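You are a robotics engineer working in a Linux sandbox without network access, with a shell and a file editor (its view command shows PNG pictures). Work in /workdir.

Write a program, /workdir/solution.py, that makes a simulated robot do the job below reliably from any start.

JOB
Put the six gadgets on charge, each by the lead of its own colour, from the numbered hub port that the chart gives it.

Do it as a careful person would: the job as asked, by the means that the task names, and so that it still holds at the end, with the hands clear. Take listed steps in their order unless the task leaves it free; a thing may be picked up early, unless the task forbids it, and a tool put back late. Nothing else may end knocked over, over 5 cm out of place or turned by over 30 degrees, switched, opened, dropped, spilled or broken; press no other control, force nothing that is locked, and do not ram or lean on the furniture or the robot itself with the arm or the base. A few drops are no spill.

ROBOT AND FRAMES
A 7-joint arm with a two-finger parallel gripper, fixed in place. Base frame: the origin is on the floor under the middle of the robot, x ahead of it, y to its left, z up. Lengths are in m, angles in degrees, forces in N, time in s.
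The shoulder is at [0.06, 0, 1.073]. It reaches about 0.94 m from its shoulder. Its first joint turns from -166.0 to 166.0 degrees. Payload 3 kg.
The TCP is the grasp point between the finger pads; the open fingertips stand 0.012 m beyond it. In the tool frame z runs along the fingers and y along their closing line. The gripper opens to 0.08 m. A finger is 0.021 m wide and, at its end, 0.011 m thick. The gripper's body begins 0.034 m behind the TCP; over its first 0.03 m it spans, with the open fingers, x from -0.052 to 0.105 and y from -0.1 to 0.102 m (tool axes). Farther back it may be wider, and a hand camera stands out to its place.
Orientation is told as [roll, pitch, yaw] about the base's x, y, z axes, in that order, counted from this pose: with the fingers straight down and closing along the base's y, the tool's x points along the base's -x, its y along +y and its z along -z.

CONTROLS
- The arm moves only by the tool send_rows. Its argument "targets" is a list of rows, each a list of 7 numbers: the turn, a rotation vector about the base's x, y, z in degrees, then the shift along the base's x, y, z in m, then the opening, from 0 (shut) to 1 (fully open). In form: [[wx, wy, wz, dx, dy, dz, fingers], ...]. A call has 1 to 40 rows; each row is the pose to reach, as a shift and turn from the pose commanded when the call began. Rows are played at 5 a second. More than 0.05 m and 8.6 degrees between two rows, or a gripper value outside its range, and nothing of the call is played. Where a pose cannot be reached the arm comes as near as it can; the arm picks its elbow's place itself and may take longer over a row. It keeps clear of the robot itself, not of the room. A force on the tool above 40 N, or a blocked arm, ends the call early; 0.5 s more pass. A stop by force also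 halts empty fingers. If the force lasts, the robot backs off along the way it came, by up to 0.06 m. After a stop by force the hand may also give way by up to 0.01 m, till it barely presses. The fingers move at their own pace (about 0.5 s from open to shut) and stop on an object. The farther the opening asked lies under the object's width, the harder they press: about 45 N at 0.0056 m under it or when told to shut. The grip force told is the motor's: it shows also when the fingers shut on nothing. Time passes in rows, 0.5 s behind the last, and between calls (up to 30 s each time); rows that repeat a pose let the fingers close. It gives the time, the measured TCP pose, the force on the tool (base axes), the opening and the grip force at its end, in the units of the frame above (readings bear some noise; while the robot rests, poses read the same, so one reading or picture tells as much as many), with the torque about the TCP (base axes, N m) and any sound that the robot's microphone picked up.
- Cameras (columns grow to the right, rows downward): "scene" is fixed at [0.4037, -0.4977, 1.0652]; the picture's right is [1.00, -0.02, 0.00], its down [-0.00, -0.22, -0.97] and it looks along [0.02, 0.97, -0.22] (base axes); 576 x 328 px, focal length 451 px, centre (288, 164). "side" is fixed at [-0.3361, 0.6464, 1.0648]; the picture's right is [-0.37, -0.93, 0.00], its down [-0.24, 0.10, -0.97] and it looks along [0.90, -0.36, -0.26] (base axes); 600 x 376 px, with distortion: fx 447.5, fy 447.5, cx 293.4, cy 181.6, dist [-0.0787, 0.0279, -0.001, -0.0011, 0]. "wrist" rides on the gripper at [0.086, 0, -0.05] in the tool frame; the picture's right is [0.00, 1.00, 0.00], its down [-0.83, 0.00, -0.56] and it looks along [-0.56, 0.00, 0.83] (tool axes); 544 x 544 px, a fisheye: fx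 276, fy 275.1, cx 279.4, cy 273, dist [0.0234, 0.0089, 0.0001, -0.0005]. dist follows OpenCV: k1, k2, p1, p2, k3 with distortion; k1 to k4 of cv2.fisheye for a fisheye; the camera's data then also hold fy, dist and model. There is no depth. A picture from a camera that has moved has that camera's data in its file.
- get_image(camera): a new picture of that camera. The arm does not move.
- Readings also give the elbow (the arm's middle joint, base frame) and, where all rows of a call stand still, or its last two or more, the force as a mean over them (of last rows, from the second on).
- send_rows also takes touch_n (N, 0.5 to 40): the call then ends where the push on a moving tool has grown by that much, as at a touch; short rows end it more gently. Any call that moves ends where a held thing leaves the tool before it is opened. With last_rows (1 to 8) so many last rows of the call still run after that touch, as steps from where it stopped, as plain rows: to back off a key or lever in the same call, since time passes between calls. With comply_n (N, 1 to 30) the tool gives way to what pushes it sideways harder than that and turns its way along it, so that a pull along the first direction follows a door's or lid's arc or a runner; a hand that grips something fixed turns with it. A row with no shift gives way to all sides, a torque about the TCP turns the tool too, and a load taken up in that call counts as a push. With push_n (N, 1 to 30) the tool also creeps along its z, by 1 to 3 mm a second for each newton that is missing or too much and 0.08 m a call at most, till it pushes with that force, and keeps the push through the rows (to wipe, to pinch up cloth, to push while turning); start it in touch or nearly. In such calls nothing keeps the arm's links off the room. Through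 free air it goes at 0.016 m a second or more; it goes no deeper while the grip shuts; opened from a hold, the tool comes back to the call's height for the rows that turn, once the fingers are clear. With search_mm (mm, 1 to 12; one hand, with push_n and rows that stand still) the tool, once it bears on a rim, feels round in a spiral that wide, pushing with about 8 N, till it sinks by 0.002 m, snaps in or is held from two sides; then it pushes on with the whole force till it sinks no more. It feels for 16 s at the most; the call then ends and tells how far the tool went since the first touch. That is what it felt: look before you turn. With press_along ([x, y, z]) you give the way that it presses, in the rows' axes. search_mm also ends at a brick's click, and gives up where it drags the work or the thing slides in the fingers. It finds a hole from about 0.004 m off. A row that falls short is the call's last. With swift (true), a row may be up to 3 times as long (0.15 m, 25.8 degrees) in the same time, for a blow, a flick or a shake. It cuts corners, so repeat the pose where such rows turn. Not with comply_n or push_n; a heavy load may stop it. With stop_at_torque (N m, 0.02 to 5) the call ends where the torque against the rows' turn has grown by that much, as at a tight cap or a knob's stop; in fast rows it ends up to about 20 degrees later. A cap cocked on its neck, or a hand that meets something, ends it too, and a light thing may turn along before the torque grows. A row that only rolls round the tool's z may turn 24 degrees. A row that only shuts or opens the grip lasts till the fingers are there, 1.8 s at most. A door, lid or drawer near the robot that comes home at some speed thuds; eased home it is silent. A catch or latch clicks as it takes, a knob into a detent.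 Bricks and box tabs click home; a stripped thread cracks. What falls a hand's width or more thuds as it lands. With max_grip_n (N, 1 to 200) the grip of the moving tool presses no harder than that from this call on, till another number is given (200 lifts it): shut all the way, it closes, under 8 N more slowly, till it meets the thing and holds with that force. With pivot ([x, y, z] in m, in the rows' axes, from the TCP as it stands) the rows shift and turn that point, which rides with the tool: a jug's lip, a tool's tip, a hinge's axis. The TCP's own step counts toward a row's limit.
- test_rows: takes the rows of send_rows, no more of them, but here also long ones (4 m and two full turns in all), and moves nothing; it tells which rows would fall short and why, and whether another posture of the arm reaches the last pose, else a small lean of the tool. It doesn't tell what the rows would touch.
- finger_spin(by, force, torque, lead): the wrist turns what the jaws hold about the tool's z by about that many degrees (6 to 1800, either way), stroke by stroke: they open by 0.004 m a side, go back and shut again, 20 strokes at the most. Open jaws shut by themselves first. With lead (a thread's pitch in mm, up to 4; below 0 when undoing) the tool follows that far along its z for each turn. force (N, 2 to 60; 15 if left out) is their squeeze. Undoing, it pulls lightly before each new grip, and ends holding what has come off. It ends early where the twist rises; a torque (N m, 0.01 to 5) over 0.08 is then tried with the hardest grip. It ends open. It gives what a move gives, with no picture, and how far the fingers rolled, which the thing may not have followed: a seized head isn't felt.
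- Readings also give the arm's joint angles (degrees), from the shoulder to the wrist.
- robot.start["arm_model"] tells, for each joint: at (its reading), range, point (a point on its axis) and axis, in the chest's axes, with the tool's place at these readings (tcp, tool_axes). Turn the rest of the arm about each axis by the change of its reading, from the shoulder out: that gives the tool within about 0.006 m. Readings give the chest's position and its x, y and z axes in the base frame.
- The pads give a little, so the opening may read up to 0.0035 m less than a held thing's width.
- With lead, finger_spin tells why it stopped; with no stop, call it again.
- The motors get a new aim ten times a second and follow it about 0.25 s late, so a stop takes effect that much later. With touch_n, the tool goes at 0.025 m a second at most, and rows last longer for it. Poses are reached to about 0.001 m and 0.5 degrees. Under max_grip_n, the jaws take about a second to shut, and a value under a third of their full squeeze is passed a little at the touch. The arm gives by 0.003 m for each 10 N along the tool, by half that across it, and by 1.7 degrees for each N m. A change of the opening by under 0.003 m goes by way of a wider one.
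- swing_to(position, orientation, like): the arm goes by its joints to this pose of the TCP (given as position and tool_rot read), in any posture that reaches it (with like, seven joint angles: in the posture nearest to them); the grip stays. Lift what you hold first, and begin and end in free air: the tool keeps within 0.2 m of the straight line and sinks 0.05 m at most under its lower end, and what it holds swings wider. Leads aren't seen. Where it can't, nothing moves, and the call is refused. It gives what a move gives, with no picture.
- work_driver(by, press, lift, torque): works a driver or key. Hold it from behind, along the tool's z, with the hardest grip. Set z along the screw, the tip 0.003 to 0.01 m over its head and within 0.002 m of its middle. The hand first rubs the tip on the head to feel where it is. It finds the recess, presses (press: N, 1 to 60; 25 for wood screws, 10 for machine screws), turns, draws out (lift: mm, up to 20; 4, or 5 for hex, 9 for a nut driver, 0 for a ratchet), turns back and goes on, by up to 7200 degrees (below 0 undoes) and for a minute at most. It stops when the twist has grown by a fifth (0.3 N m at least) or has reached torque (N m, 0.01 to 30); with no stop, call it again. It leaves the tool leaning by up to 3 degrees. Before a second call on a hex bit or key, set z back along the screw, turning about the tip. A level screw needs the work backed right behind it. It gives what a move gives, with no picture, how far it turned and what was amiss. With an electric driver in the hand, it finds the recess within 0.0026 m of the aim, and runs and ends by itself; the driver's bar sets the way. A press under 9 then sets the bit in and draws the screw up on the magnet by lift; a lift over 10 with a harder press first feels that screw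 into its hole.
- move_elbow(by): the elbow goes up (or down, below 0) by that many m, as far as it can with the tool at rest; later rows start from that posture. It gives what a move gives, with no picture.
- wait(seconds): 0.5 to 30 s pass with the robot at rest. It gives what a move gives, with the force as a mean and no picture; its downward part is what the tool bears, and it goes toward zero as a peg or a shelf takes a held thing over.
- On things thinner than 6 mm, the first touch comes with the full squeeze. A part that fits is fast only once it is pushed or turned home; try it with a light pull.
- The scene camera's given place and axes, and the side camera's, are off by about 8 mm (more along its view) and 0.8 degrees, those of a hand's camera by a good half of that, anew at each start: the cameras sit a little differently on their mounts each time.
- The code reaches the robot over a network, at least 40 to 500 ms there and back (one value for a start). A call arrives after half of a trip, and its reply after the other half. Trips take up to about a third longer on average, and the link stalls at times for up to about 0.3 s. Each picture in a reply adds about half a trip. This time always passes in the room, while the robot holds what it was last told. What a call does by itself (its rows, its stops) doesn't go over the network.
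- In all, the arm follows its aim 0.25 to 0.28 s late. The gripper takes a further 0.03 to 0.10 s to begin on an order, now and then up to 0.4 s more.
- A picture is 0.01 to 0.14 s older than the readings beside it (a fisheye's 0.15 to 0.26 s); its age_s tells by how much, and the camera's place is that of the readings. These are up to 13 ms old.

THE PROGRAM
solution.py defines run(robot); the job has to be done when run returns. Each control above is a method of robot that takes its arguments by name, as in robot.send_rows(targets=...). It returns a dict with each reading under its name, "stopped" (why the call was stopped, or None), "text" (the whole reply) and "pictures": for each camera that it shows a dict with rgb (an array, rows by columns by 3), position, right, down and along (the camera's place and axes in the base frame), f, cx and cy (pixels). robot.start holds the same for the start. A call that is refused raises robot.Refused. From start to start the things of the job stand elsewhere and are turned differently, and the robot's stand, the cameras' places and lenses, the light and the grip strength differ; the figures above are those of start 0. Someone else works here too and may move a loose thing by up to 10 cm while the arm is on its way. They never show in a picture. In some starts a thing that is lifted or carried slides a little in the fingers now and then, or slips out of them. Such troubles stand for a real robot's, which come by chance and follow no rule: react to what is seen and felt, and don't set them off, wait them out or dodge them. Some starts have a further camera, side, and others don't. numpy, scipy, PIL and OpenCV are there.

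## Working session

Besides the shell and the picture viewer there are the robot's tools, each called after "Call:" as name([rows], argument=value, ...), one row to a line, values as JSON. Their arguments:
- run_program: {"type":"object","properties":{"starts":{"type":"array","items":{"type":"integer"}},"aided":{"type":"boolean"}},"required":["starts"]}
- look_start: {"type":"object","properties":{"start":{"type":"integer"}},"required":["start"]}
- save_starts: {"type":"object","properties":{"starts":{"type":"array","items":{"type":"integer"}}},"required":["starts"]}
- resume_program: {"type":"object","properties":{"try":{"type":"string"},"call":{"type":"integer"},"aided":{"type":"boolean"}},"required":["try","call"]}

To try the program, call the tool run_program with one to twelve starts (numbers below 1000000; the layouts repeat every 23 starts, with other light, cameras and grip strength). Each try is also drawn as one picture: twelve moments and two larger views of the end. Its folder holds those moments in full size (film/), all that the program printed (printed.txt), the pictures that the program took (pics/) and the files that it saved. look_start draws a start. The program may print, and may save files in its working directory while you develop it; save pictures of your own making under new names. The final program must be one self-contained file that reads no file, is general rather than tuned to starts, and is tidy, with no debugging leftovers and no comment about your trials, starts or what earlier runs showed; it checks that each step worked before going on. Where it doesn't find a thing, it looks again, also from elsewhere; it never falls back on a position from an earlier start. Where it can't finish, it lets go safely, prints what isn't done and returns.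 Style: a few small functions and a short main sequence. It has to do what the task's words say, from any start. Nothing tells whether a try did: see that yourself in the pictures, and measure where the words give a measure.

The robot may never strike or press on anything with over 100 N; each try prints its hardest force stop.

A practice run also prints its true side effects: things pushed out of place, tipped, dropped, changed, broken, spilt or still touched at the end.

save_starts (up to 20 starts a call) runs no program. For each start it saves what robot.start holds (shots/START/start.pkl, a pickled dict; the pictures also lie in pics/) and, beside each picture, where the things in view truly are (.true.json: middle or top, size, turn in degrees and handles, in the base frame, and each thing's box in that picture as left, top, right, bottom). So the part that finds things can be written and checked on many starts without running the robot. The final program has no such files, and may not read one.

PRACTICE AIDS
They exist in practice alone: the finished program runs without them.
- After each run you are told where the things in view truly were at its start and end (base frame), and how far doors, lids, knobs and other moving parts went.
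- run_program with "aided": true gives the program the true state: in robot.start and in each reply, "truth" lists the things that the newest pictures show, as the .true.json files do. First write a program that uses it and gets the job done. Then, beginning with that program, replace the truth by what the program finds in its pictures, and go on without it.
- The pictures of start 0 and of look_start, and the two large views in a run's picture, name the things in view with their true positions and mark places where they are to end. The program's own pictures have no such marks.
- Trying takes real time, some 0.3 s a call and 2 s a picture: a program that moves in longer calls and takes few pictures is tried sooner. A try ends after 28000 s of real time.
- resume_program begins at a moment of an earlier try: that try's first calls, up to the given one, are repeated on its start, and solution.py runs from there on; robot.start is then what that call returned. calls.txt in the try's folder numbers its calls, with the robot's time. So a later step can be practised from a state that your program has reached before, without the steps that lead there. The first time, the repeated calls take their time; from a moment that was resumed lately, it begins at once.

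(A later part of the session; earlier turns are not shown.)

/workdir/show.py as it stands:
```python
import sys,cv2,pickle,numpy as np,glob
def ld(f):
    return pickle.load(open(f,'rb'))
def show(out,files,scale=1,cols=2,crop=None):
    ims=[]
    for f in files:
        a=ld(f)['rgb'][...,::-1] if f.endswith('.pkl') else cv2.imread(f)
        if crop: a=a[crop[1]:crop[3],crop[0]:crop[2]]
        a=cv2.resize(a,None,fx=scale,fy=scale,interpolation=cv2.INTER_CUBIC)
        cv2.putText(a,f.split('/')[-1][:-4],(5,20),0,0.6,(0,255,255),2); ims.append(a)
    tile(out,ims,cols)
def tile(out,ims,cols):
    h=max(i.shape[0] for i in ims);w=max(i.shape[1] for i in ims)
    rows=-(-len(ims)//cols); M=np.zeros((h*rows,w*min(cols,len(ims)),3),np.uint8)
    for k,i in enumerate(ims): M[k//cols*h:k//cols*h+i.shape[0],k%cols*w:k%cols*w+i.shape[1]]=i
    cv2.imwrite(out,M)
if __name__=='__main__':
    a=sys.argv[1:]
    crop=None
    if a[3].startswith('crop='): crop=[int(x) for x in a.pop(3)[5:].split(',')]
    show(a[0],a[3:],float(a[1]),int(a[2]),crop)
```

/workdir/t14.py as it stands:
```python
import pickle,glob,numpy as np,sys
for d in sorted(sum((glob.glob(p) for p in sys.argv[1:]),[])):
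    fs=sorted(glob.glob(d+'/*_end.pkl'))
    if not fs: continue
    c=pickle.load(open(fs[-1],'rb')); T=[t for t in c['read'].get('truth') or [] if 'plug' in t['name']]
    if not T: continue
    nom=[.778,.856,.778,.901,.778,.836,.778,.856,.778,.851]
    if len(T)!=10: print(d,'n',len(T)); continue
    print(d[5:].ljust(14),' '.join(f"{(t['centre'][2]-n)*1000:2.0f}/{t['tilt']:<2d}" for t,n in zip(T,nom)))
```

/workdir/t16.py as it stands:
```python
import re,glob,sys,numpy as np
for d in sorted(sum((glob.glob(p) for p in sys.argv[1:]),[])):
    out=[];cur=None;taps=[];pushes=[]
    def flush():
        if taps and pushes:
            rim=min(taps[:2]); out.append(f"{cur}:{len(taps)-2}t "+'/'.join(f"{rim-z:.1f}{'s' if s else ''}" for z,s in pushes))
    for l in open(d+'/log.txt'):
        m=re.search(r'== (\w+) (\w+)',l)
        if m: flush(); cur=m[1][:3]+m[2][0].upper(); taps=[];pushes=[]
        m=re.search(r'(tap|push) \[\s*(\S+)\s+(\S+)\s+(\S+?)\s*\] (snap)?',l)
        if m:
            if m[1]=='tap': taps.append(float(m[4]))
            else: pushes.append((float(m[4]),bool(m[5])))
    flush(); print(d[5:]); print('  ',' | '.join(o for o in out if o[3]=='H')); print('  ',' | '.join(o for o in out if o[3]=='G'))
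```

Call:
run_program(starts=[230,231,232,233,234,235,236,237,238,242,251,252], aided=true)

```text
start 230: the program ran to its end; ended at 1124 s after 583 calls; force stops 0; side effects: none; picture: runs/032_start230/film.png
truly, at the start (base frame, m): charging lead middle [0.45, 0.244, 0.742]; hub plug middle [0.492, 0.332, 0.744], turned -23.0 degrees; gadget plug middle [0.54, 0.311, 0.744], turned -23.0 degrees; charging lead middle [0.146, 0.497, 0.742]; hub plug middle [0.232, 0.563, 0.744], turned -67.0 degrees; gadget plug middle [0.252, 0.515, 0.744], turned -67.0 degrees; charging lead middle [0.534, 0.105, 0.742]; hub plug middle [0.624, 0.165, 0.744], turned -70.0 degrees; gadget plug middle [0.641, 0.116, 0.744], turned -70.0 degrees; charging lead middle [0.248, 0.389, 0.742]; hub plug middle [0.333, 0.456, 0.744], turned -66.0 degrees; gadget plug middle [0.354, 0.408, 0.744], turned -66.0 degrees; charging lead middle [0.357, 0.349, 0.742]; hub plug middle [0.423, 0.435, 0.744], turned -52.0 degrees; gadget plug middle [0.455, 0.394, 0.744], turned -52.0 degrees; charging lead middle [0.451, 0.166, 0.742]
truly, at the end (base frame, m): charging lead middle [0.435, 0.561, 0.832]; hub plug middle [0.459, 0.495, 0.778], turned 134.0 degrees; gadget plug middle [0.384, 0.663, 0.856], turned 135.0 degrees; charging lead middle [0.43, 0.618, 0.869]; hub plug middle [0.418, 0.538, 0.778], turned 135.0 degrees; gadget plug middle [0.458, 0.588, 0.901], turned 134.0 degrees; charging lead middle [0.516, 0.452, 0.81]; hub plug middle [0.544, 0.41, 0.778], turned 135.0 degrees; gadget plug middle [0.532, 0.514, 0.836], turned -45.0 degrees; charging lead middle [0.542, 0.489, 0.876]; hub plug middle [0.502, 0.452, 0.778], turned 135.0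 degrees; gadget plug middle [0.607, 0.439, 0.856], turned 135.0 degrees; charging lead middle [0.652, 0.401, 0.839]; hub plug middle [0.629, 0.325, 0.778], turned 135.0 degrees; gadget plug middle [0.68, 0.366, 0.851], turned 135.0 degrees; charging lead middle [0.651, 0.298, 0.879]

start 231: the program ran to its end; ended at 1239 s after 609 calls; force stops 0; side effects: none; picture: runs/032_start231/film.png
truly, at the start (base frame, m): charging lead middle [0.409, 0.28, 0.742]; hub plug middle [0.482, 0.361, 0.744], turned -57.0 degrees; gadget plug middle [0.51, 0.317, 0.744], turned -57.0 degrees; charging lead middle [0.133, 0.487, 0.742]; hub plug middle [0.213, 0.56, 0.744], turned -62.0 degrees; gadget plug middle [0.237, 0.514, 0.744], turned -62.0 degrees; charging lead middle [0.535, 0.115, 0.743]; hub plug middle [0.631, 0.169, 0.744], turned -69.0 degrees; gadget plug middle [0.639, 0.119, 0.744], turned -74.0 degrees; charging lead middle [0.285, 0.285, 0.743]; hub plug middle [0.324, 0.386, 0.744], turned -34.0 degrees; gadget plug middle [0.366, 0.356, 0.744], turned -35.0 degrees; charging lead middle [0.345, 0.317, 0.742]; hub plug middle [0.383, 0.418, 0.744], turned -35.0 degrees; gadget plug middle [0.426, 0.388, 0.744], turned -35.0 degrees; charging lead middle [0.515, 0.126, 0.744]
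truly, at the end (base frame, m): charging lead middle [0.43, 0.614, 0.857]; hub plug middle [0.46, 0.495, 0.778], turned 136.0 degrees; gadget plug middle [0.384, 0.663, 0.856], turned 135.0 degrees; charging lead middle [0.442, 0.621, 0.867]; hub plug middle [0.418, 0.537, 0.778], turned 135.0 degrees; gadget plug middle [0.458, 0.588, 0.901], turned 135.0 degrees; charging lead middle [0.514, 0.499, 0.821]; hub plug middle [0.545, 0.41, 0.778], turned 136.0 degrees; gadget plug middle [0.532, 0.514, 0.837], turned 135.0 degrees; charging lead middle [0.543, 0.427, 0.869]; hub plug middle [0.502, 0.452, 0.778], turned 135.0 degrees; gadget plug middle [0.607, 0.439, 0.856], turned -44.0 degrees; charging lead middle [0.644, 0.372, 0.879]; hub plug middle [0.629, 0.325, 0.778], turned 135.0 degrees; gadget plug middle [0.681, 0.366, 0.851], turned -45.0 degrees; charging lead middle [0.672, 0.336, 0.853]

start 232: the program ran to its end; ended at 1198 s after 681 calls; force stops 1, the hardest at 40 N; side effects: none; picture: runs/032_start232/film.png
truly, at the start (base frame, m): charging lead middle [0.43, 0.207, 0.742]; hub plug middle [0.509, 0.281, 0.744], turned -61.0 degrees; gadget plug middle [0.534, 0.235, 0.744], turned -61.0 degrees; charging lead middle [0.156, 0.471, 0.742]; hub plug middle [0.256, 0.513, 0.744], turned -81.0 degrees; gadget plug middle [0.263, 0.461, 0.744], turned -81.0 degrees; charging lead middle [0.604, 0.109, 0.742]; hub plug middle [0.666, 0.197, 0.744], turned -49.0 degrees; gadget plug middle [0.699, 0.157, 0.744], turned -49.0 degrees; charging lead middle [0.252, 0.34, 0.742]; hub plug middle [0.312, 0.443, 0.744], turned -34.0 degrees; gadget plug middle [0.329, 0.392, 0.744], turned -34.0 degrees; charging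 lead middle [0.355, 0.298, 0.742]; hub plug middle [0.432, 0.371, 0.744], turned -59.0 degrees; gadget plug middle [0.458, 0.329, 0.744], turned -65.0 degrees; charging lead middle [0.504, 0.081, 0.742]
truly, at the end (base frame, m): charging lead middle [0.457, 0.569, 0.878]; hub plug middle [0.495, 0.46, 0.778], turned 136.0 degrees; gadget plug middle [0.419, 0.627, 0.856], turned 135.0 degrees; charging lead middle [0.477, 0.57, 0.886]; hub plug middle [0.452, 0.502, 0.778], turned 135.0 degrees; gadget plug middle [0.493, 0.554, 0.901], turned 136.0 degrees; charging lead middle [0.624, 0.412, 0.86]; hub plug middle [0.58, 0.375, 0.778], turned 135.0 degrees; gadget plug middle [0.567, 0.479, 0.836], turned -46.0 degrees; charging lead middle [0.576, 0.455, 0.876]; hub plug middle [0.538, 0.417, 0.778], turned 135.0 degrees; gadget plug middle [0.642, 0.405, 0.856], turned 135.0 degrees; charging lead middle [0.664, 0.308, 0.823]; hub plug middle [0.665, 0.289, 0.778], turned 135.0 degrees; gadget plug middle [0.716, 0.331, 0.851], turned -46.0 degrees; charging lead middle [0.716, 0.297, 0.876]

start 233: the program ran to its end; ended at 1416 s after 789 calls; force stops 0; side effects: none; picture: runs/032_start233/film.png
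truly, at the start (base frame, m): charging lead middle [0.478, 0.214, 0.742]; hub plug middle [0.485, 0.322, 0.744], turned -18.0 degrees; gadget plug middle [0.535, 0.305, 0.744], turned -18.0 degrees; charging lead middle [0.3, 0.363, 0.745]; hub plug middle [0.311, 0.474, 0.744], turned -16.0 degrees; gadget plug middle [0.359, 0.45, 0.744], turned -20.0 degrees; charging lead middle [0.677, 0.095, 0.742]; hub plug middle [0.738, 0.184, 0.744], turned -48.0 degrees; gadget plug middle [0.772, 0.145, 0.744], turned -48.0 degrees; charging lead middle [0.335, 0.356, 0.743]; hub plug middle [0.421, 0.42, 0.744], turned -70.0 degrees; gadget plug middle [0.442, 0.372, 0.744], turned -66.0 degrees; charging lead middle [0.5, 0.279, 0.746]; hub plug middle [0.561, 0.368, 0.744], turned -51.0 degrees; gadget plug middle [0.593, 0.327, 0.744], turned -51.0 degrees; charging lead middle [0.532, 0.118, 0.742]
truly, at the end (base frame, m): charging lead middle [0.516, 0.512, 0.86]; hub plug middle [0.566, 0.459, 0.778], turned 134.0 degrees; gadget plug middle [0.49, 0.627, 0.856], turned -45.0 degrees; charging lead middle [0.519, 0.544, 0.878]; hub plug middle [0.523, 0.502, 0.778], turned 135.0 degrees; gadget plug middle [0.564, 0.554, 0.901], turned -45.0 degrees; charging lead middle [0.615, 0.412, 0.82]; hub plug middle [0.65, 0.374, 0.778], turned 135.0 degrees; gadget plug middle [0.638, 0.478, 0.836], turned -46.0 degrees; charging lead middle [0.666, 0.462, 0.856]; hub plug middle [0.608, 0.417, 0.778], turned 135.0 degrees; gadget plug middle [0.713, 0.405, 0.857], turned 137.0 degrees; charging lead middle [0.748, 0.331, 0.889]; hub plug middle [0.735, 0.29, 0.778], turned 135.0 degrees; gadget plug middle [0.787, 0.33, 0.851], turned -44.0 degrees; charging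 lead middle [0.785, 0.294, 0.872]

start 234: the program ran to its end; ended at 1092 s after 562 calls; force stops 0; side effects: none; picture: runs/032_start234/film.png
truly, at the start (base frame, m): charging lead middle [0.512, 0.264, 0.742]; hub plug middle [0.545, 0.367, 0.744], turned -32.0 degrees; gadget plug middle [0.589, 0.339, 0.744], turned -32.0 degrees; charging lead middle [0.301, 0.388, 0.742]; hub plug middle [0.393, 0.445, 0.744], turned -72.0 degrees; gadget plug middle [0.408, 0.396, 0.744], turned -72.0 degrees; charging lead middle [0.663, 0.097, 0.743]; hub plug middle [0.732, 0.182, 0.744], turned -51.0 degrees; gadget plug middle [0.76, 0.139, 0.744], turned -54.0 degrees; charging lead middle [0.373, 0.404, 0.746]; hub plug middle [0.417, 0.502, 0.744], turned -41.0 degrees; gadget plug middle [0.456, 0.467, 0.744], turned -41.0 degrees; charging lead middle [0.409, 0.351, 0.742]; hub plug middle [0.484, 0.43, 0.744], turned -58.0 degrees; gadget plug middle [0.511, 0.385, 0.744], turned -58.0 degrees; charging lead middle [0.636, 0.131, 0.743]
truly, at the end (base frame, m): charging lead middle [0.481, 0.548, 0.859]; hub plug middle [0.53, 0.495, 0.778], turned 134.0 degrees; gadget plug middle [0.454, 0.663, 0.856], turned -45.0 degrees; charging lead middle [0.503, 0.62, 0.869]; hub plug middle [0.488, 0.538, 0.778], turned 135.0 degrees; gadget plug middle [0.53, 0.59, 0.901], turned 135.0 degrees; charging lead middle [0.594, 0.44, 0.811]; hub plug middle [0.615, 0.41, 0.778], turned 134.0 degrees; gadget plug middle [0.603, 0.514, 0.836], turned -46.0 degrees; charging lead middle [0.606, 0.487, 0.869]; hub plug middle [0.573, 0.452, 0.778], turned 136.0 degrees; gadget plug middle [0.677, 0.44, 0.856], turned 134.0 degrees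; charging lead middle [0.726, 0.4, 0.839]; hub plug middle [0.7, 0.325, 0.778], turned 135.0 degrees; gadget plug middle [0.752, 0.365, 0.851], turned 136.0 degrees; charging lead middle [0.731, 0.316, 0.886]

start 235: the program ran to its end; ended at 1588 s after 768 calls; force stops 0; side effects: none; picture: runs/032_start235/film.png
truly, at the start (base frame, m): charging lead middle [0.549, 0.151, 0.742]; hub plug middle [0.591, 0.25, 0.744], turned -37.0 degrees; gadget plug middle [0.632, 0.219, 0.744], turned -37.0 degrees; charging lead middle [0.248, 0.38, 0.742]; hub plug middle [0.34, 0.437, 0.744], turned -72.0 degrees; gadget plug middle [0.355, 0.388, 0.744], turned -72.0 degrees; charging lead middle [0.804, 0.025, 0.742]; hub plug middle [0.834, 0.129, 0.744], turned -30.0 degrees; gadget plug middle [0.878, 0.102, 0.744], turned -30.0 degrees; charging lead middle [0.391, 0.368, 0.742]; hub plug middle [0.477, 0.436, 0.744], turned -69.0 degrees; gadget plug middle [0.495, 0.387, 0.744], turned -69.0 degrees; charging lead middle [0.474, 0.23, 0.742]; hub plug middle [0.512, 0.332, 0.744], turned -34.0 degrees; gadget plug middle [0.554, 0.302, 0.744], turned -34.0 degrees; charging lead middle [0.625, 0.082, 0.742]
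truly, at the end (base frame, m): charging lead middle [0.552, 0.477, 0.859]; hub plug middle [0.601, 0.424, 0.778], turned 134.0 degrees; gadget plug middle [0.525, 0.592, 0.856], turned -45.0 degrees; charging lead middle [0.573, 0.548, 0.869]; hub plug middle [0.558, 0.467, 0.778], turned 135.0 degrees; gadget plug middle [0.6, 0.518, 0.901], turned 135.0 degrees; charging lead middle [0.651, 0.364, 0.818]; hub plug middle [0.686, 0.339, 0.778], turned 135.0 degrees; gadget plug middle [0.673, 0.443, 0.836], turned -45.0 degrees; charging lead middle [0.695, 0.428, 0.861]; hub plug middle [0.643, 0.382, 0.777], turned 135.0 degrees; gadget plug middle [0.747, 0.37, 0.857], turned 135.0 degrees; charging lead middle [0.791, 0.307, 0.88]; hub plug middle [0.771, 0.255, 0.778], turned 135.0 degrees; gadget plug middle [0.822, 0.295, 0.851], turned -44.0 degrees; charging lead middle [0.821, 0.264, 0.88]

start 236: the program ran to its end; ended at 1121 s after 579 calls; force stops 0; side effects: none; picture: runs/032_start236/film.png
truly, at the start (base frame, m): charging lead middle [0.465, 0.35, 0.743]; hub plug middle [0.507, 0.458, 0.744], turned -32.0 degrees; gadget plug middle [0.535, 0.417, 0.744], turned -28.0 degrees; charging lead middle [0.302, 0.634, 0.742]; hub plug middle [0.327, 0.74, 0.744], turned -27.0 degrees; gadget plug middle [0.373, 0.715, 0.744], turned -27.0 degrees; charging lead middle [0.611, 0.194, 0.742]; hub plug middle [0.669, 0.286, 0.744], turned -46.0 degrees; gadget plug middle [0.704, 0.248, 0.744], turned -46.0 degrees; charging lead middle [0.258, 0.449, 0.742]; hub plug middle [0.319, 0.538, 0.744], turned -48.0 degrees; gadget plug middle [0.353, 0.498, 0.744], turned -48.0 degrees; charging lead middle [0.356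, 0.457, 0.742]; hub plug middle [0.424, 0.544, 0.744], turned -55.0 degrees; gadget plug middle [0.453, 0.501, 0.744], turned -55.0 degrees; charging lead middle [0.485, 0.296, 0.743]
truly, at the end (base frame, m): charging lead middle [0.445, 0.672, 0.827]; hub plug middle [0.494, 0.601, 0.778], turned 135.0 degrees; gadget plug middle [0.419, 0.77, 0.856], turned -46.0 degrees; charging lead middle [0.474, 0.728, 0.868]; hub plug middle [0.452, 0.644, 0.778], turned 134.0 degrees; gadget plug middle [0.493, 0.695, 0.901], turned 135.0 degrees; charging lead middle [0.621, 0.57, 0.858]; hub plug middle [0.58, 0.517, 0.778], turned 135.0 degrees; gadget plug middle [0.567, 0.621, 0.836], turned -46.0 degrees; charging lead middle [0.576, 0.602, 0.873]; hub plug middle [0.537, 0.559, 0.778], turned 135.0 degrees; gadget plug middle [0.642, 0.547, 0.857], turned 136.0 degrees; charging lead middle [0.657, 0.496, 0.855]; hub plug middle [0.665, 0.431, 0.778], turned 135.0 degrees; gadget plug middle [0.716, 0.472, 0.851], turned 136.0 degrees; charging lead middle [0.692, 0.441, 0.849]

start 237: the program ran to its end; ended at 1177 s after 588 calls; force stops 0; side effects: none; picture: runs/032_start237/film.png
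truly, at the start (base frame, m): charging lead middle [0.43, 0.279, 0.742]; hub plug middle [0.493, 0.368, 0.744], turned -50.0 degrees; gadget plug middle [0.526, 0.328, 0.744], turned -50.0 degrees; charging lead middle [0.183, 0.521, 0.743]; hub plug middle [0.283, 0.577, 0.744], turned -75.0 degrees; gadget plug middle [0.29, 0.496, 0.744], turned -87.0 degrees; charging lead middle [0.528, 0.131, 0.742]; hub plug middle [0.551, 0.237, 0.744], turned -26.0 degrees; gadget plug middle [0.597, 0.213, 0.744], turned -26.0 degrees; charging lead middle [0.28, 0.508, 0.742]; hub plug middle [0.362, 0.576, 0.744], turned -71.0 degrees; gadget plug middle [0.387, 0.531, 0.744], turned -63.0 degrees; charging lead middle [0.376, 0.368, 0.742]; hub plug middle [0.432, 0.461, 0.744], turned -45.0 degrees; gadget plug middle [0.468, 0.424, 0.744], turned -45.0 degrees; charging lead middle [0.609, 0.183, 0.743]
truly, at the end (base frame, m): charging lead middle [0.438, 0.587, 0.851]; hub plug middle [0.495, 0.53, 0.778], turned 134.0 degrees; gadget plug middle [0.419, 0.698, 0.856], turned -45.0 degrees; charging lead middle [0.467, 0.654, 0.869]; hub plug middle [0.452, 0.573, 0.777], turned 135.0 degrees; gadget plug middle [0.493, 0.624, 0.901], turned 134.0 degrees; charging lead middle [0.609, 0.481, 0.876]; hub plug middle [0.58, 0.445, 0.778], turned 135.0 degrees; gadget plug middle [0.567, 0.549, 0.836], turned -47.0 degrees; charging lead middle [0.555, 0.515, 0.87]; hub plug middle [0.538, 0.488, 0.778], turned 135.0 degrees; gadget plug middle [0.642, 0.476, 0.856], turned 137.0 degrees; charging lead middle [0.661, 0.417, 0.832]; hub plug middle [0.665, 0.361, 0.778], turned 135.0 degrees; gadget plug middle [0.716, 0.401, 0.851], turned 135.0 degrees; charging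 lead middle [0.703, 0.328, 0.839]

start 238: the program ran to its end; ended at 1021 s after 565 calls; force stops 0; side effects: none; picture: runs/032_start238/film.png
truly, at the start (base frame, m): charging lead middle [0.529, 0.205, 0.744]; hub plug middle [0.584, 0.302, 0.744], turned -37.0 degrees; gadget plug middle [0.609, 0.268, 0.744], turned -36.0 degrees; charging lead middle [0.299, 0.442, 0.742]; hub plug middle [0.35, 0.537, 0.744], turned -42.0 degrees; gadget plug middle [0.388, 0.502, 0.744], turned -42.0 degrees; charging lead middle [0.551, 0.081, 0.742]; hub plug middle [0.622, 0.163, 0.744], turned -55.0 degrees; gadget plug middle [0.651, 0.119, 0.744], turned -55.0 degrees; charging lead middle [0.357, 0.372, 0.742]; hub plug middle [0.435, 0.446, 0.744], turned -60.0 degrees; gadget plug middle [0.46, 0.4, 0.744], turned -60.0 degrees; charging lead middle [0.49, 0.281, 0.742]; hub plug middle [0.517, 0.386, 0.744], turned -28.0 degrees; gadget plug middle [0.562, 0.361, 0.744], turned -28.0 degrees; charging lead middle [0.578, 0.195, 0.742]
truly, at the end (base frame, m): charging lead middle [0.543, 0.525, 0.879]; hub plug middle [0.566, 0.459, 0.778], turned 134.0 degrees; gadget plug middle [0.49, 0.628, 0.856], turned -46.0 degrees; charging lead middle [0.545, 0.586, 0.872]; hub plug middle [0.523, 0.502, 0.778], turned 135.0 degrees; gadget plug middle [0.563, 0.554, 0.901], turned 135.0 degrees; charging lead middle [0.671, 0.404, 0.886]; hub plug middle [0.65, 0.375, 0.778], turned 134.0 degrees; gadget plug middle [0.638, 0.479, 0.836], turned -45.0 degrees; charging lead middle [0.659, 0.461, 0.86]; hub plug middle [0.608, 0.417, 0.778], turned 135.0 degrees; gadget plug middle [0.712, 0.404, 0.856], turned 135.0 degrees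; charging lead middle [0.768, 0.35, 0.872]; hub plug middle [0.735, 0.29, 0.778], turned 135.0 degrees; gadget plug middle [0.787, 0.33, 0.851], turned -44.0 degrees; charging lead middle [0.782, 0.328, 0.892]

start 242: the program ran to its end; ended at 1423 s after 791 calls; force stops 0; side effects: none; picture: runs/032_start242/film.png
truly, at the start (base frame, m): charging lead middle [0.488, 0.211, 0.742]; hub plug middle [0.551, 0.299, 0.744], turned -50.0 degrees; gadget plug middle [0.584, 0.259, 0.744], turned -50.0 degrees; charging lead middle [0.321, 0.358, 0.742]; hub plug middle [0.321, 0.467, 0.744], turned -14.0 degrees; gadget plug middle [0.372, 0.453, 0.744], turned -14.0 degrees; charging lead middle [0.678, 0.01, 0.742]; hub plug middle [0.681, 0.118, 0.744], turned -16.0 degrees; gadget plug middle [0.73, 0.104, 0.744], turned -15.0 degrees; charging lead middle [0.406, 0.346, 0.742]; hub plug middle [0.45, 0.452, 0.744], turned -32.0 degrees; gadget plug middle [0.487, 0.406, 0.744], turned -33.0 degrees; charging lead middle [0.442, 0.27, 0.742]; hub plug middle [0.496, 0.359, 0.744], turned -43.0 degrees; gadget plug middle [0.533, 0.332, 0.744], turned -49.0 degrees; charging lead middle [0.639, 0.137, 0.742]
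truly, at the end (base frame, m): charging lead middle [0.512, 0.514, 0.85]; hub plug middle [0.565, 0.459, 0.778], turned 134.0 degrees; gadget plug middle [0.489, 0.627, 0.856], turned -45.0 degrees; charging lead middle [0.566, 0.497, 0.872]; hub plug middle [0.523, 0.502, 0.778], turned 135.0 degrees; gadget plug middle [0.564, 0.553, 0.901], turned -45.0 degrees; charging lead middle [0.643, 0.391, 0.853]; hub plug middle [0.651, 0.375, 0.778], turned 135.0 degrees; gadget plug middle [0.638, 0.479, 0.837], turned -47.0 degrees; charging lead middle [0.667, 0.419, 0.852]; hub plug middle [0.608, 0.417, 0.778], turned 134.0 degrees; gadget plug middle [0.712, 0.404, 0.856], turned -45.0 degrees; charging lead middle [0.755, 0.345, 0.882]; hub plug middle [0.735, 0.29, 0.778], turned 135.0 degrees; gadget plug middle [0.786, 0.33, 0.851], turned -44.0 degrees; charging lead middle [0.787, 0.301, 0.879]

start 251: the program ran to its end; ended at 1256 s after 652 calls; force stops 0; side effects: none; picture: runs/032_start251/film.png
truly, at the start (base frame, m): charging lead middle [0.547, 0.274, 0.742]; hub plug middle [0.576, 0.378, 0.744], turned -29.0 degrees; gadget plug middle [0.621, 0.352, 0.744], turned -29.0 degrees; charging lead middle [0.293, 0.537, 0.742]; hub plug middle [0.368, 0.616, 0.744], turned -57.0 degrees; gadget plug middle [0.395, 0.572, 0.744], turned -57.0 degrees; charging lead middle [0.605, 0.064, 0.74]; hub plug middle [0.636, 0.167, 0.744], turned -31.0 degrees; gadget plug middle [0.681, 0.14, 0.744], turned -31.0 degrees; charging lead middle [0.37, 0.428, 0.742]; hub plug middle [0.432, 0.516, 0.744], turned -49.0 degrees; gadget plug middle [0.466, 0.476, 0.744], turned -49.0 degrees; charging lead middle [0.481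, 0.359, 0.742]; hub plug middle [0.507, 0.464, 0.744], turned -28.0 degrees; gadget plug middle [0.552, 0.439, 0.744], turned -28.0 degrees; charging lead middle [0.623, 0.202, 0.742]
truly, at the end (base frame, m): charging lead middle [0.523, 0.584, 0.859]; hub plug middle [0.566, 0.53, 0.778], turned 134.0 degrees; gadget plug middle [0.49, 0.698, 0.856], turned -46.0 degrees; charging lead middle [0.544, 0.657, 0.868]; hub plug middle [0.523, 0.573, 0.778], turned 136.0 degrees; gadget plug middle [0.564, 0.625, 0.901], turned 135.0 degrees; charging lead middle [0.693, 0.494, 0.863]; hub plug middle [0.651, 0.445, 0.778], turned 135.0 degrees; gadget plug middle [0.638, 0.55, 0.836], turned -45.0 degrees; charging lead middle [0.648, 0.527, 0.876]; hub plug middle [0.608, 0.488, 0.778], turned 136.0 degrees; gadget plug middle [0.713, 0.475, 0.856], turned 135.0 degrees; charging lead middle [0.765, 0.33, 0.855]; hub plug middle [0.735, 0.36, 0.778], turned 136.0 degrees; gadget plug middle [0.787, 0.402, 0.851], turned -46.0 degrees; charging lead middle [0.771, 0.36, 0.875]

start 252: the program ran to its end; ended at 1577 s after 945 calls; force stops 0; side effects: none; picture: runs/032_start252/film.png
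truly, at the start (base frame, m): charging lead middle [0.481, -0.226, 0.742]; hub plug middle [0.586, -0.199, 0.744], turned -89.0 degrees; gadget plug middle [0.585, -0.251, 0.744], turned -89.0 degrees; charging lead middle [0.506, 0.161, 0.742]; hub plug middle [0.608, 0.125, 0.744], turned -123.0 degrees; gadget plug middle [0.579, 0.082, 0.744], turned -123.0 degrees; charging lead middle [0.44, -0.387, 0.742]; hub plug middle [0.531, -0.327, 0.744], turned -71.0 degrees; gadget plug middle [0.547, -0.377, 0.744], turned -71.0 degrees; charging lead middle [0.412, -0.105, 0.742]; hub plug middle [0.479, -0.02, 0.744], turned -52.0 degrees; gadget plug middle [0.51, -0.061, 0.744], turned -52.0 degrees; charging lead middle [0.474, -0.091, 0.746]; hub plug middle [0.58, -0.079, 0.744], turned -98.0 degrees; gadget plug middle [0.572, -0.131, 0.744], turned -98.0 degrees; charging lead middle [0.496, -0.36, 0.747]
truly, at the end (base frame, m): charging lead middle [0.684, -0.009, 0.862]; hub plug middle [0.675, -0.075, 0.778], turned 89.0 degrees; gadget plug middle [0.741, 0.098, 0.856], turned -91.0 degrees; charging lead middle [0.742, 0.032, 0.869]; hub plug middle [0.675, -0.015, 0.777], turned 90.0 degrees; gadget plug middle [0.741, -0.008, 0.901], turned 90.0 degrees; charging lead middle [0.683, -0.162, 0.812]; hub plug middle [0.675, -0.195, 0.778], turned 89.0 degrees; gadget plug middle [0.739, -0.113, 0.836], turned -90.0 degrees; charging lead middle [0.715, -0.21, 0.828]; hub plug middle [0.675, -0.135, 0.778], turned 91.0 degrees; gadget plug middle [0.74, -0.218, 0.856], turned -90.0 degrees; charging lead middle [0.684, -0.301, 0.891]; hub plug middle [0.675, -0.315, 0.778], turned 90.0 degrees; gadget plug middle [0.74, -0.323, 0.851], turned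 -90.0 degrees; charging lead middle [0.712, -0.343, 0.874]
```

```bash
cd /workdir; grep "!!\|STOP\|HEARD\|snag\|regrip\|pull out" runs/032*/log.txt | cut -c6-230; python3 t14.py 'runs/032*'; python3 t16.py 'runs/032*'; for d in runs/032*; do echo $d $(grep -o "== [a-z]* [a-z]* [0-9]*" $d/log.txt | awk '{m[$2]=$4} END{for(k in m) printf "%s:%s ",k,m[k]}'); done
```

```text
032_start230/log.txt:580 !! All six gadgets are plugged in.
032_start231/log.txt:607 !! All six gadgets are plugged in.
032_start232/log.txt:102     STOP send_rows stopped in row 14: the force on the tool passed its limit at 40 N (the readings are from after the stop); the commanded pose is no [0.4229, 0.365, 0.7559] [-0.4, -0.8, 1.0]
032_start232/log.txt:157 !! white lead: the plug does not find its hole
032_start232/log.txt:681 !! All six gadgets are plugged in.
032_start233/log.txt:183    pull out [ 0.6 -0.5  1. ] 0.0148
032_start233/log.txt:184     HEARD pop
032_start233/log.txt:243 !! blue lead: the fingers shut on nothing
032_start233/log.txt:264 !! blue lead: the fingers shut on nothing
032_start233/log.txt:787 !! All six gadgets are plugged in.
032_start234/log.txt:561 !! All six gadgets are plugged in.
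032_start235/log.txt:370    pull out [-1.  -0.7  1.2] 0.0149
032_start235/log.txt:371     HEARD pop
032_start235/log.txt:768 !! All six gadgets are plugged in.
032_start236/log.txt:579 !! All six gadgets are plugged in.
032_start237/log.txt:302    regrip
032_start237/log.txt:587 !! All six gadgets are plugged in.
032_start238/log.txt:564 !! All six gadgets are plugged in.
032_start242/log.txt:391    pull out [0.5 0.4 1.4] 0.0151
032_start242/log.txt:392     HEARD pop
032_start242/log.txt:790 !! All six gadgets are plugged in.
032_start251/log.txt:651 !! All six gadgets are plugged in.
032_start252/log.txt: 20 !! Looking again: the gadgets' sockets do not all show
032_start252/log.txt:175 !! white lead: the fingers find no room beside the plug
032_start252/log.txt:205 !! white lead: the fingers find no room beside the plug
032_start252/log.txt:231 !! white lead: the fingers find no room beside the plug
032_start252/log.txt:261 !! white lead: the fingers find no room beside the plug
032_start252/log.txt:279 !! white lead: the fingers shut on nothing
032_start252/log.txt:325 !! white lead: the fingers shut on nothing
032_start252/log.txt:337    pull out [ 0.1 -0.6  0.9] 0.0151
032_start252/log.txt:338     HEARD pop
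032_start252/log.txt:940 !! All six gadgets are plugged in.
032_start230    0/1   0/2   0/2   0/0   0/3   0/0   0/2   0/3   0/1   0/0 
032_start231    0/2   0/0   0/1   0/0   0/1   1/5   0/1   0/0   0/1   0/0 
032_start232    0/1   0/0   0/0   0/0   0/1   0/1   0/0   0/2   0/2   0/0 
032_start233    0/1   0/1   0/2   0/0   0/3   0/2   0/1   1/3   0/1   0/0 
032_start234    0/2   0/0   0/2   0/0   0/2   0/1   0/2   0/0   0/1   0/0 
032_start235    0/1   0/0   0/0   0/1   0/2   0/1  -1/0   1/3   0/1   0/0 
032_start236    0/3   0/1   0/0   0/0   0/1   0/0   0/0   1/3   0/1   0/0 
032_start237    0/1   0/0  -1/0   0/1   0/0   0/0   0/2   0/1   0/2   0/1 
032_start238    0/1   0/0   0/2   0/0   0/1   0/0   0/0   0/0   0/1   0/0 
032_start242    0/1   0/0   0/0   0/0   0/0   1/1   0/1   0/0   0/1   0/0 
032_start251    0/1   0/0   0/0   0/0   0/1   0/0   0/1   0/0   0/2   0/0 
032_start252    0/1   0/0  -1/0   0/0   0/1   0/0   0/1   0/0   0/1   0/1 
032_start230
   bluH:3t 9.0s | whiH:1t 9.2s | greH:1t 9.2s | yelH:1t 8.4s | redH:1t 9.1s | blaH:2t 9.1s
   bluG:3t 6.7s | whiG:1t 6.4s | greG:1t 6.5s | yelG:2t 6.6s | redG:1t 6.2s | blaG:1t 6.5s
032_start231
   bluH:1t 8.9s | yelH:1t 8.8s | whiH:1t 9.1s | greH:1t 9.2s | blaH:1t 8.8s | redH:1t 8.6s
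   bluG:1t 6.4s | yelG:1t 6.3s | whiG:6t 6.6s | greG:8t 6.2s | blaG:2t 6.8s | redG:1t 6.6s
032_start232
   bluH:1t 9.2s | whiH:2t 0.5/8.8s | greH:2t 9.0s | yelH:1t 9.1s | redH:3t 3.0/8.5s | blaH:1t 8.3s
   bluG:2t 6.8s | whiG:1t 6.4s | greG:4t 3.0/6.7s | yelG:1t 6.5s | redG:1t 6.6s | blaG:1t 6.9s
032_start233
   whiH:3t 8.9s | bluH:2t 9.1s | yelH:1t 8.5s | greH:2t 9.1s | redH:1t 8.8s | blaH:1t 9.0s
   whiG:1t 6.4s | bluG:1t 8.6s | bluG:2t 6.6s | yelG:7t 3.8/6.5s | greG:1t 6.1s | redG:2t 6.5s | blaG:6t 6.5s
032_start234
   greH:1t 9.2s | yelH:3t 7.8s | bluH:1t 8.9s | whiH:1t 9.1s | blaH:1t 9.1s | redH:1t 9.0s
   greG:1t 5.9s | yelG:1t 6.8s | bluG:1t 6.4s | whiG:2t 6.5s | blaG:1t 6.7s | redG:1t 6.4s
032_start235
   bluH:2t 9.1s | whiH:1t 9.2s | greH:1t 8.9s | yelH:1t 8.9s | redH:1t 8.8s | blaH:1t 8.9s
   bluG:3t 6.5s | whiG:1t 6.6s | greG:2t 9.5s | yelG:3t 6.1s | redG:1t 6.5s | blaG:1t 6.6s | greG:2t 6.7s
032_start236
   bluH:3t 13.8s | greH:1t 9.2s | yelH:3t 9.8s | whiH:1t 10.1s | redH:1t 9.1s | blaH:1t 9.9s
   bluG:2t 15.0s | greG:2t 8.5s | yelG:1t 5.9s | whiG:2t 10.8s | redG:1t 12.4s | blaG:1t 11.1s
032_start237
   bluH:1t 9.4s | greH:1t 8.9s | yelH:2t 9.1s | redH:1t 8.9s | blaH:1t 8.8s | whiH:1t 9.1s
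   bluG:3t 6.5s | greG:1t 6.2s | yelG:1t 5.1s/5.5s/3.2s | redG:2t 6.5s | blaG:2t 6.5s | whiG:3t 6.6s
032_start238
   bluH:2t 8.9s | whiH:1t 8.9s | yelH:1t 9.0s | redH:1t 9.0s | blaH:1t 9.1s | greH:1t 8.7s
   bluG:1t 6.3s | whiG:1t 6.2s | yelG:1t 6.4s | redG:1t 6.7s | blaG:1t 6.7s | greG:1t 6.6s
032_start242
   bluH:1t 8.8s | whiH:1t 9.4s | greH:1t 9.2s | yelH:1t 9.0s | redH:1t 9.3s | blaH:1t 8.9s
   bluG:1t 6.5s | whiG:1t 8.6s | greG:1t 9.0s | greG:3t 6.6s | yelG:1t 6.6s | redG:1t 6.6s | blaG:1t 6.7s
032_start251
   bluH:1t 8.9s | whiH:1t 9.1s | blaH:1t 8.8s | greH:1t 8.9s | redH:1t 8.9s | yelH:1t 8.9s
   bluG:1t 6.7s | whiG:1t 6.6s | blaG:1t 6.8s | greG:1t 6.7s | redG:1t 6.5s | yelG:1t 6.6s
032_start252
   bluH:1t 9.0s | whiH:1t 9.1s | yelH:1t 8.8s | redH:1t 8.6s | blaH:1t 9.1s | greH:1t 9.0s
   bluG:1t 6.7s | whiG:1t 8.9s | yelG:3t 2.2/6.5s | redG:6t 6.6s | blaG:1t 6.7s | greG:1t 6.6s | whiG:4t 6.7s
runs/032_start230 red:3 yellow:2 white:3 black:3 green:3 blue:2
runs/032_start231 red:3 white:4 yellow:3 black:2 green:2 blue:2
runs/032_start232 red:2 yellow:2 white:4 black:4 green:4 blue:2
runs/032_start233 red:4 yellow:3 white:3 black:4 green:4 blue:6
runs/032_start234 red:4 white:2 yellow:2 black:4 blue:2 green:3
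runs/032_start235 red:4 yellow:2 white:3 black:4 green:10 blue:2
runs/032_start236 red:3 white:3 yellow:3 black:3 green:3 blue:3
runs/032_start237 red:3 white:2 yellow:3 black:3 green:4 blue:2
runs/032_start238 red:3 yellow:2 white:3 black:2 green:4 blue:3
runs/032_start242 red:4 yellow:3 white:3 black:4 green:9 blue:4
runs/032_start251 red:4 yellow:2 white:4 black:4 green:4 blue:4
runs/032_start252 red:4 yellow:4 white:10 black:5 green:4 blue:2
```

```bash
cd /workdir; awk '$1>=140 && $1<=300' runs/032_start233/log.txt | grep -v "tap \[\|pair" | cut -c1-150; echo ------; awk '$1>=235 && $1<=400' runs/032_start235/log.txt | grep -v "tap \[\|pair" | cut -c1-150
```

```text
141     above [-0.4 -0.7  8.5]  0.0148 0.4 | [-0. -1. 25.] yaw 0 tilt 1
150     push [ 0.6 -1.7 -7.9] snap 0.0148 2.6
157 == blue gadget 2 t 289.8
157   see ['(-87,-174) d-39 w9 s0.49']
163   see []
166   see ['(-93,-171) d-89 w12 s0.58']
172   see ['(-185,-139) d59 w5 s0.67']
183    pull out [ 0.6 -0.5  1. ] 0.0148
184     HEARD pop
191     above [ 0.8 -1.3  9.4]  0.0148 -0.6 | [ 1. -2. 26.] yaw 0 tilt 1
198     push [ 0.8 -0.2 -7.5] snap 0.0148 -0.5
221 == blue gadget 3 t 399.5
221   see ['(-126,-129) d149 w9 s0.78']
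225   plug (-125,-129) d149 w8 s0.86 lift 2.5 clutter 0.71 | [-1. -5.  1.] yaw 60 tilt 89
229     down 0 5.6
232     down 22 6.2
235     down -22 3.7
238     down 40 6.4
241     down -40 2.1
243    took lean 0 skew 0 above 4.5 w 0.003
243 !! blue lead: the fingers shut on nothing
248 == blue gadget 4 t 446.2
248   see ['(-126,-158) d163 w9 s0.79']
252   plug (-125,-158) d164 w7 s0.87 lift 3.6 clutter 0.44 | [-1. -5.  0.] yaw 73 tilt 89
256     down 0 5.3
259     down 22 5.3
262     down -22 2.3
264    took lean 0 skew 0 above 6.1 w 0.003
264 !! blue lead: the fingers shut on nothing
269 == blue gadget 5 t 481.1
269   see ['(-128,-179) d167 w9 s0.80']
273   plug (-127,-179) d168 w8 s0.85 lift 3.8 clutter 1.0 | [-0. -6. -0.] yaw -10 tilt 90
277     down 0 3.6
280     down 22 5.7
283     down -22 0.7
285    took lean 0 skew 0 above 4.7 w 0.0086
286    spot (-35,-250) d-155 w0 s0.00 
288    taut 0.337 [-0.7, 1.6, 0.5]
291    topple -1
296 == blue gadget 6 t 530.5
296   see ['(-26,-261) d173 w12 s0.83']
300   plug (-26,-260) d173 w12 s0.87 lift 1.6 clutter 0.76 | [ 0. -6.  0.] yaw -8 tilt 86
------
238     down 0 4.5
241     down 22 4.5
244     down -22 1.5
246    took lean 0 skew 0 above 4.5 w 0.0119
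247    spot (-100,-249) d152 w0 s0.00 
249    taut 0.33 [1.6, -0.3, -0.7]
255 == green gadget 3 t 526.4
255   see ['(-109,-248) d163 w8 s0.82']
259   plug (-108,-248) d164 w7 s0.85 lift 2.5 clutter 0.02 | [ 0. -4. -1.] yaw 23 tilt 90
264    took lean 0 skew 0 above 1.7 w 0.0071
265    spot (-145,-220) d141 w0 s0.00 
267    taut 0.332 [1.2, -0.3, 0.8]
270    topple 1
275 == green gadget 4 t 564.8
275   see ['(-154,-214) d129 w12 s0.82']
279   plug (-153,-214) d129 w11 s0.87 lift 1.7 clutter 0.15 | [-3. -3.  0.] yaw -51 tilt 90
286     press (0.0074, 15.3) 1.8 [-0.7, -1.8, 5.3] | [-3. -3.  0.] yaw -51 tilt 90
287    took lean 45 skew 0 above 1.8 w 0.0074
288    spot (-55,-249) d161 w0 s0.00 
290    taut 0.329 [1.3, 0.6, -0.1]
293    topple -1
298 == green gadget 5 t 608.8
298   see ['(-51,-266) d145 w12 s0.83']
302   plug (-50,-266) d145 w11 s0.87 lift 1.2 clutter 0.06 | [-1. -4.  1.] yaw -35 tilt 90
309     press (0.0145, 2.3) 0.8 [-0.3, 1.1, 2.9] | [-1. -4.  1.] yaw -35 tilt 90
310    took lean 45 skew 0 above 0.7 w 0.0139
311    spot (-5,-249) d172 w0 s0.00 
313    taut 0.331 [0.0, 1.1, -0.4]
319 == green gadget 6 t 653.6
319   see ['(-15,-258) d147 w12 s0.82']
323   plug (-15,-258) d147 w11 s0.87 lift 0.7 clutter 0.07 | [-1. -3.  1.] yaw -32 tilt 90
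330     press (0.0146, 3.0) -0.3 [0.2, 0.8, 2.1] | [-1. -3.  1.] yaw -32 tilt 90
331    took lean 45 skew 0 above -0.3 w 0.0137
332    spot (65,-249) d-172 w0 s0.00 
334    taut 0.335 [1.1, 0.5, 0.3]
340 == green gadget 7 t 698.3
340   see ['(63,-259) d173 w9 s0.82']
344   plug (62,-259) d173 w10 s0.86 lift 2.2 clutter 0.14 | [ 1. -4.  1.] yaw -7 tilt 90
351     press (0.0069, 17.0) 2.7 [-0.3, -0.2, 0.9] | [ 1. -4.  1.] yaw -7 tilt 90
352    took lean 45 skew 0 above 2.7 w 0.0069
353    spot (165,-249) d-152 w0 s0.00 
355    taut 0.336 [0.4, 0.4, -0.9]
358    topple 1
363 == green gadget 8 t 742.9
370    pull out [-1.  -0.7  1.2] 0.0149
371     HEARD pop
379     above [ 0.6 -0.2 10. ]  0.0149 -0.4 | [ 1.  1. 25.] yaw -1 tilt 1
388     push [ 0.3 -0.8 -9. ] snap 0.0148 -0.4
```

```bash
cd /workdir; awk '$1>=255 && $1<=420' runs/032_start242/log.txt | grep -v "tap \[\|pair" | cut -c1-150; echo ------; awk '$1>=130 && $1<=370' runs/032_start252/log.txt | grep -v "tap \[\|pair" | cut -c1-150
```

```text
259 == green gadget 2 t 470.9
259   see ['(87,-114) d177 w11 s0.68']
263   plug (87,-115) d-179 w12 s0.83 lift 2.8 clutter 0.28 | [ 0. -4. -1.] yaw 1 tilt 74
267     down 0 4.8
270     down 22 4.8
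273     down -22 -0.8
275    took lean 0 skew 0 above 2.5 w 0.0122
276    spot (145,-249) d-155 w0 s0.00 
284 == green gadget 3 t 510.7
284   see ['(141,-251) d-171 w7 s0.75']
288   plug (141,-251) d-174 w7 s0.86 lift 3.1 clutter 0.12 | [ 0. -4. -2.] yaw -13 tilt 90
293    took lean 0 skew 0 above 4.0 w 0.007
294    spot (100,-249) d-164 w0 s0.00 
299    topple 1
304 == green gadget 4 t 545.5
304   see ['(88,-256) d159 w7 s0.81']
308   plug (90,-256) d160 w8 s0.87 lift 1.9 clutter 0.15 | [-1. -4.  1.] yaw -20 tilt 90
313    took lean 0 skew 0 above 1.8 w 0.007
314    spot (-65,-249) d159 w0 s0.00 
319    topple -1
324 == green gadget 5 t 579.7
324   see ['(-57,-261) d147 w7 s0.83']
328   plug (-55,-260) d148 w7 s0.85 lift 1.4 clutter 0.05 | [-2. -3.  0.] yaw -38 tilt 90
333    took lean 0 skew 0 above 1.1 w 0.0068
334    spot (25,-249) d179 w0 s0.00 
339    topple 1
344 == green gadget 6 t 617.0
344   see ['(10,-253) d147 w6 s0.83']
348   plug (10,-252) d146 w7 s0.86 lift 2.0 clutter 0.36 | [-2. -4.  1.] yaw -33 tilt 90
352     down 0 1.3
353    took lean 0 skew 0 above 3.5 w 0.007
354    spot (-30,-249) d166 w0 s0.00 
359    topple -1
364 == green gadget 7 t 652.5
364   see ['(-21,-262) d157 w7 s0.84']
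368   plug (-20,-262) d157 w7 s0.86 lift 0.8 clutter 0.32 | [-2. -4.  1.] yaw 2 tilt 90
372     down 0 2.2
373    took lean 0 skew 0 above 3.2 w 0.0068
374    spot (-200,-190) d130 w0 s0.00 
379    topple 1
384 == green gadget 8 t 687.3
391    pull out [0.5 0.4 1.4] 0.0151
392     HEARD pop
399     above [-1.7 -0.3 10.8]  0.0151 0.3 | [-1. -1. 26.] yaw 0 tilt 3
406     push [ 0.2  0.5 -8.1] snap 0.015 1.3
------
130    took lean 45 skew 12 above 1.8 w 0.0147
140     above [ 0.3 -0.1 10.1]  0.0147 0.4 | [ 0.  0. 25.] yaw -1 tilt 1
147     push [-0.4 -0.5 -6.8] snap 0.0147 -0.3
154 == white gadget 2 t 261.3
154   see ['(193,-130) d168 w14 s0.80', '(263,2) d-140 w17 s0.60']
158   plug (192,-130) d168 w12 s0.88 lift 0.0 clutter 0.4 | [-1. -4.  1.] yaw -12 tilt 90
162     down 0 7.7
165     down 22 8.0
168     down -22 7.1
171     down 40 8.2
174     down -40 7.6
175 !! white lead: the fingers find no room beside the plug
180 == white gadget 3 t 301.6
180   see ['(262,1) d-124 w18 s0.60', '(193,-130) d168 w13 s0.79']
188   plug (192,-130) d168 w12 s0.88 lift 0.0 clutter 0.41 | [-0. -4.  1.] yaw -12 tilt 90
192     down 0 7.4
195     down 22 8.0
198     down -22 7.6
201     down 40 7.9
204     down -40 7.5
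205 !! white lead: the fingers find no room beside the plug
210 == white gadget 4 t 350.0
210   see ['(193,-131) d168 w14 s0.77', '(262,1) d-138 w17 s0.62']
214   plug (192,-130) d168 w12 s0.89 lift 0.0 clutter 0.42 | [-0. -4.  1.] yaw -12 tilt 90
218     down 0 7.6
221     down 22 7.9
224     down -22 7.5
227     down 40 8.1
230     down -40 7.5
231 !! white lead: the fingers find no room beside the plug
236 == white gadget 5 t 391.6
236   see ['(262,1) d-126 w18 s0.61', '(193,-130) d170 w13 s0.76']
244   plug (192,-130) d168 w12 s0.88 lift 0.0 clutter 0.41 | [-0. -4.  1.] yaw -12 tilt 90
248     down 0 7.6
251     down 22 8.0
254     down -22 7.5
257     down 40 8.1
260     down -40 7.5
261 !! white lead: the fingers find no room beside the plug
266 == white gadget 6 t 439.6
266   see ['(193,-131) d168 w13 s0.78', '(263,0) d-136 w17 s0.60']
274   plug (192,-130) d168 w12 s0.88 lift 0.2 clutter 0.39 | [-0. -4.  0.] yaw -12 tilt 90
278     down 0 7.7
279    took lean 0 skew 0 above 8.6 w 0.0
279 !! white lead: the fingers shut on nothing
284 == white gadget 7 t 468.9
284   see ['(260,0) d-130 w18 s0.57', '(193,-130) d168 w13 s0.74']
295   see ['(205,-42) d-14 w6 s0.61', '(75,-278) d-86 w8 s0.47']
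306   see ['(192,-129) d168 w12 s0.88', '(205,-53) d-6 w5 s0.74', '(202,-82) d174 w5 s0.68']
316   see ['(194,-127) d168 w14 s0.77', '(268,8) d-154 w7 s0.54']
320   plug (192,-130) d167 w12 s0.88 lift 0.0 clutter 0.54 | [-0. -4.  1.] yaw -13 tilt 90
324     down 0 7.6
325    took lean 0 skew 0 above 8.6 w 0.0
325 !! white lead: the fingers shut on nothing
330 == white gadget 8 t 538.0
337    pull out [ 0.1 -0.6  0.9] 0.0151
338     HEARD pop
346     above [ 0.1 -0.3 10.9]  0.0151 0.0 | [ 0.  0. 27.] yaw -1 tilt 1
353     push [-0.2 -0.2 -8.4] snap 0.0151 -0.5
369     UNLIKE [ -31.    2.    9.  139.  -69.  -11. -145.] [ -72.    2.   51.  141.  -58.  -10. -156.]
```

```bash
cd /workdir; python3 show.py v/a.png 1 3 runs/032_start252/{154_ov,156_cl,158_cl,180_ov}.pkl runs/032_start233/{157_ov,166_ov}.pkl; ls runs/032_start252/film; sed -n '158,166p' runs/032_start252/calls.txt
```

```text
00_0s.png
01_48s.png
02_98s.png
03_159s.png
04_255s.png
05_397s.png
06_548s.png
07_714s.png
08_881s.png
09_1090s.png
10_1343s.png
11_1577s.png
158 267.4 s get_image
159 269.9 s swing_to
160 270.7 s send_rows
161 272.3 s send_rows
162 274.6 s send_rows
163 275.4 s send_rows
164 276.2 s send_rows
165 278.2 s send_rows
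166 279.0 s send_rows
```

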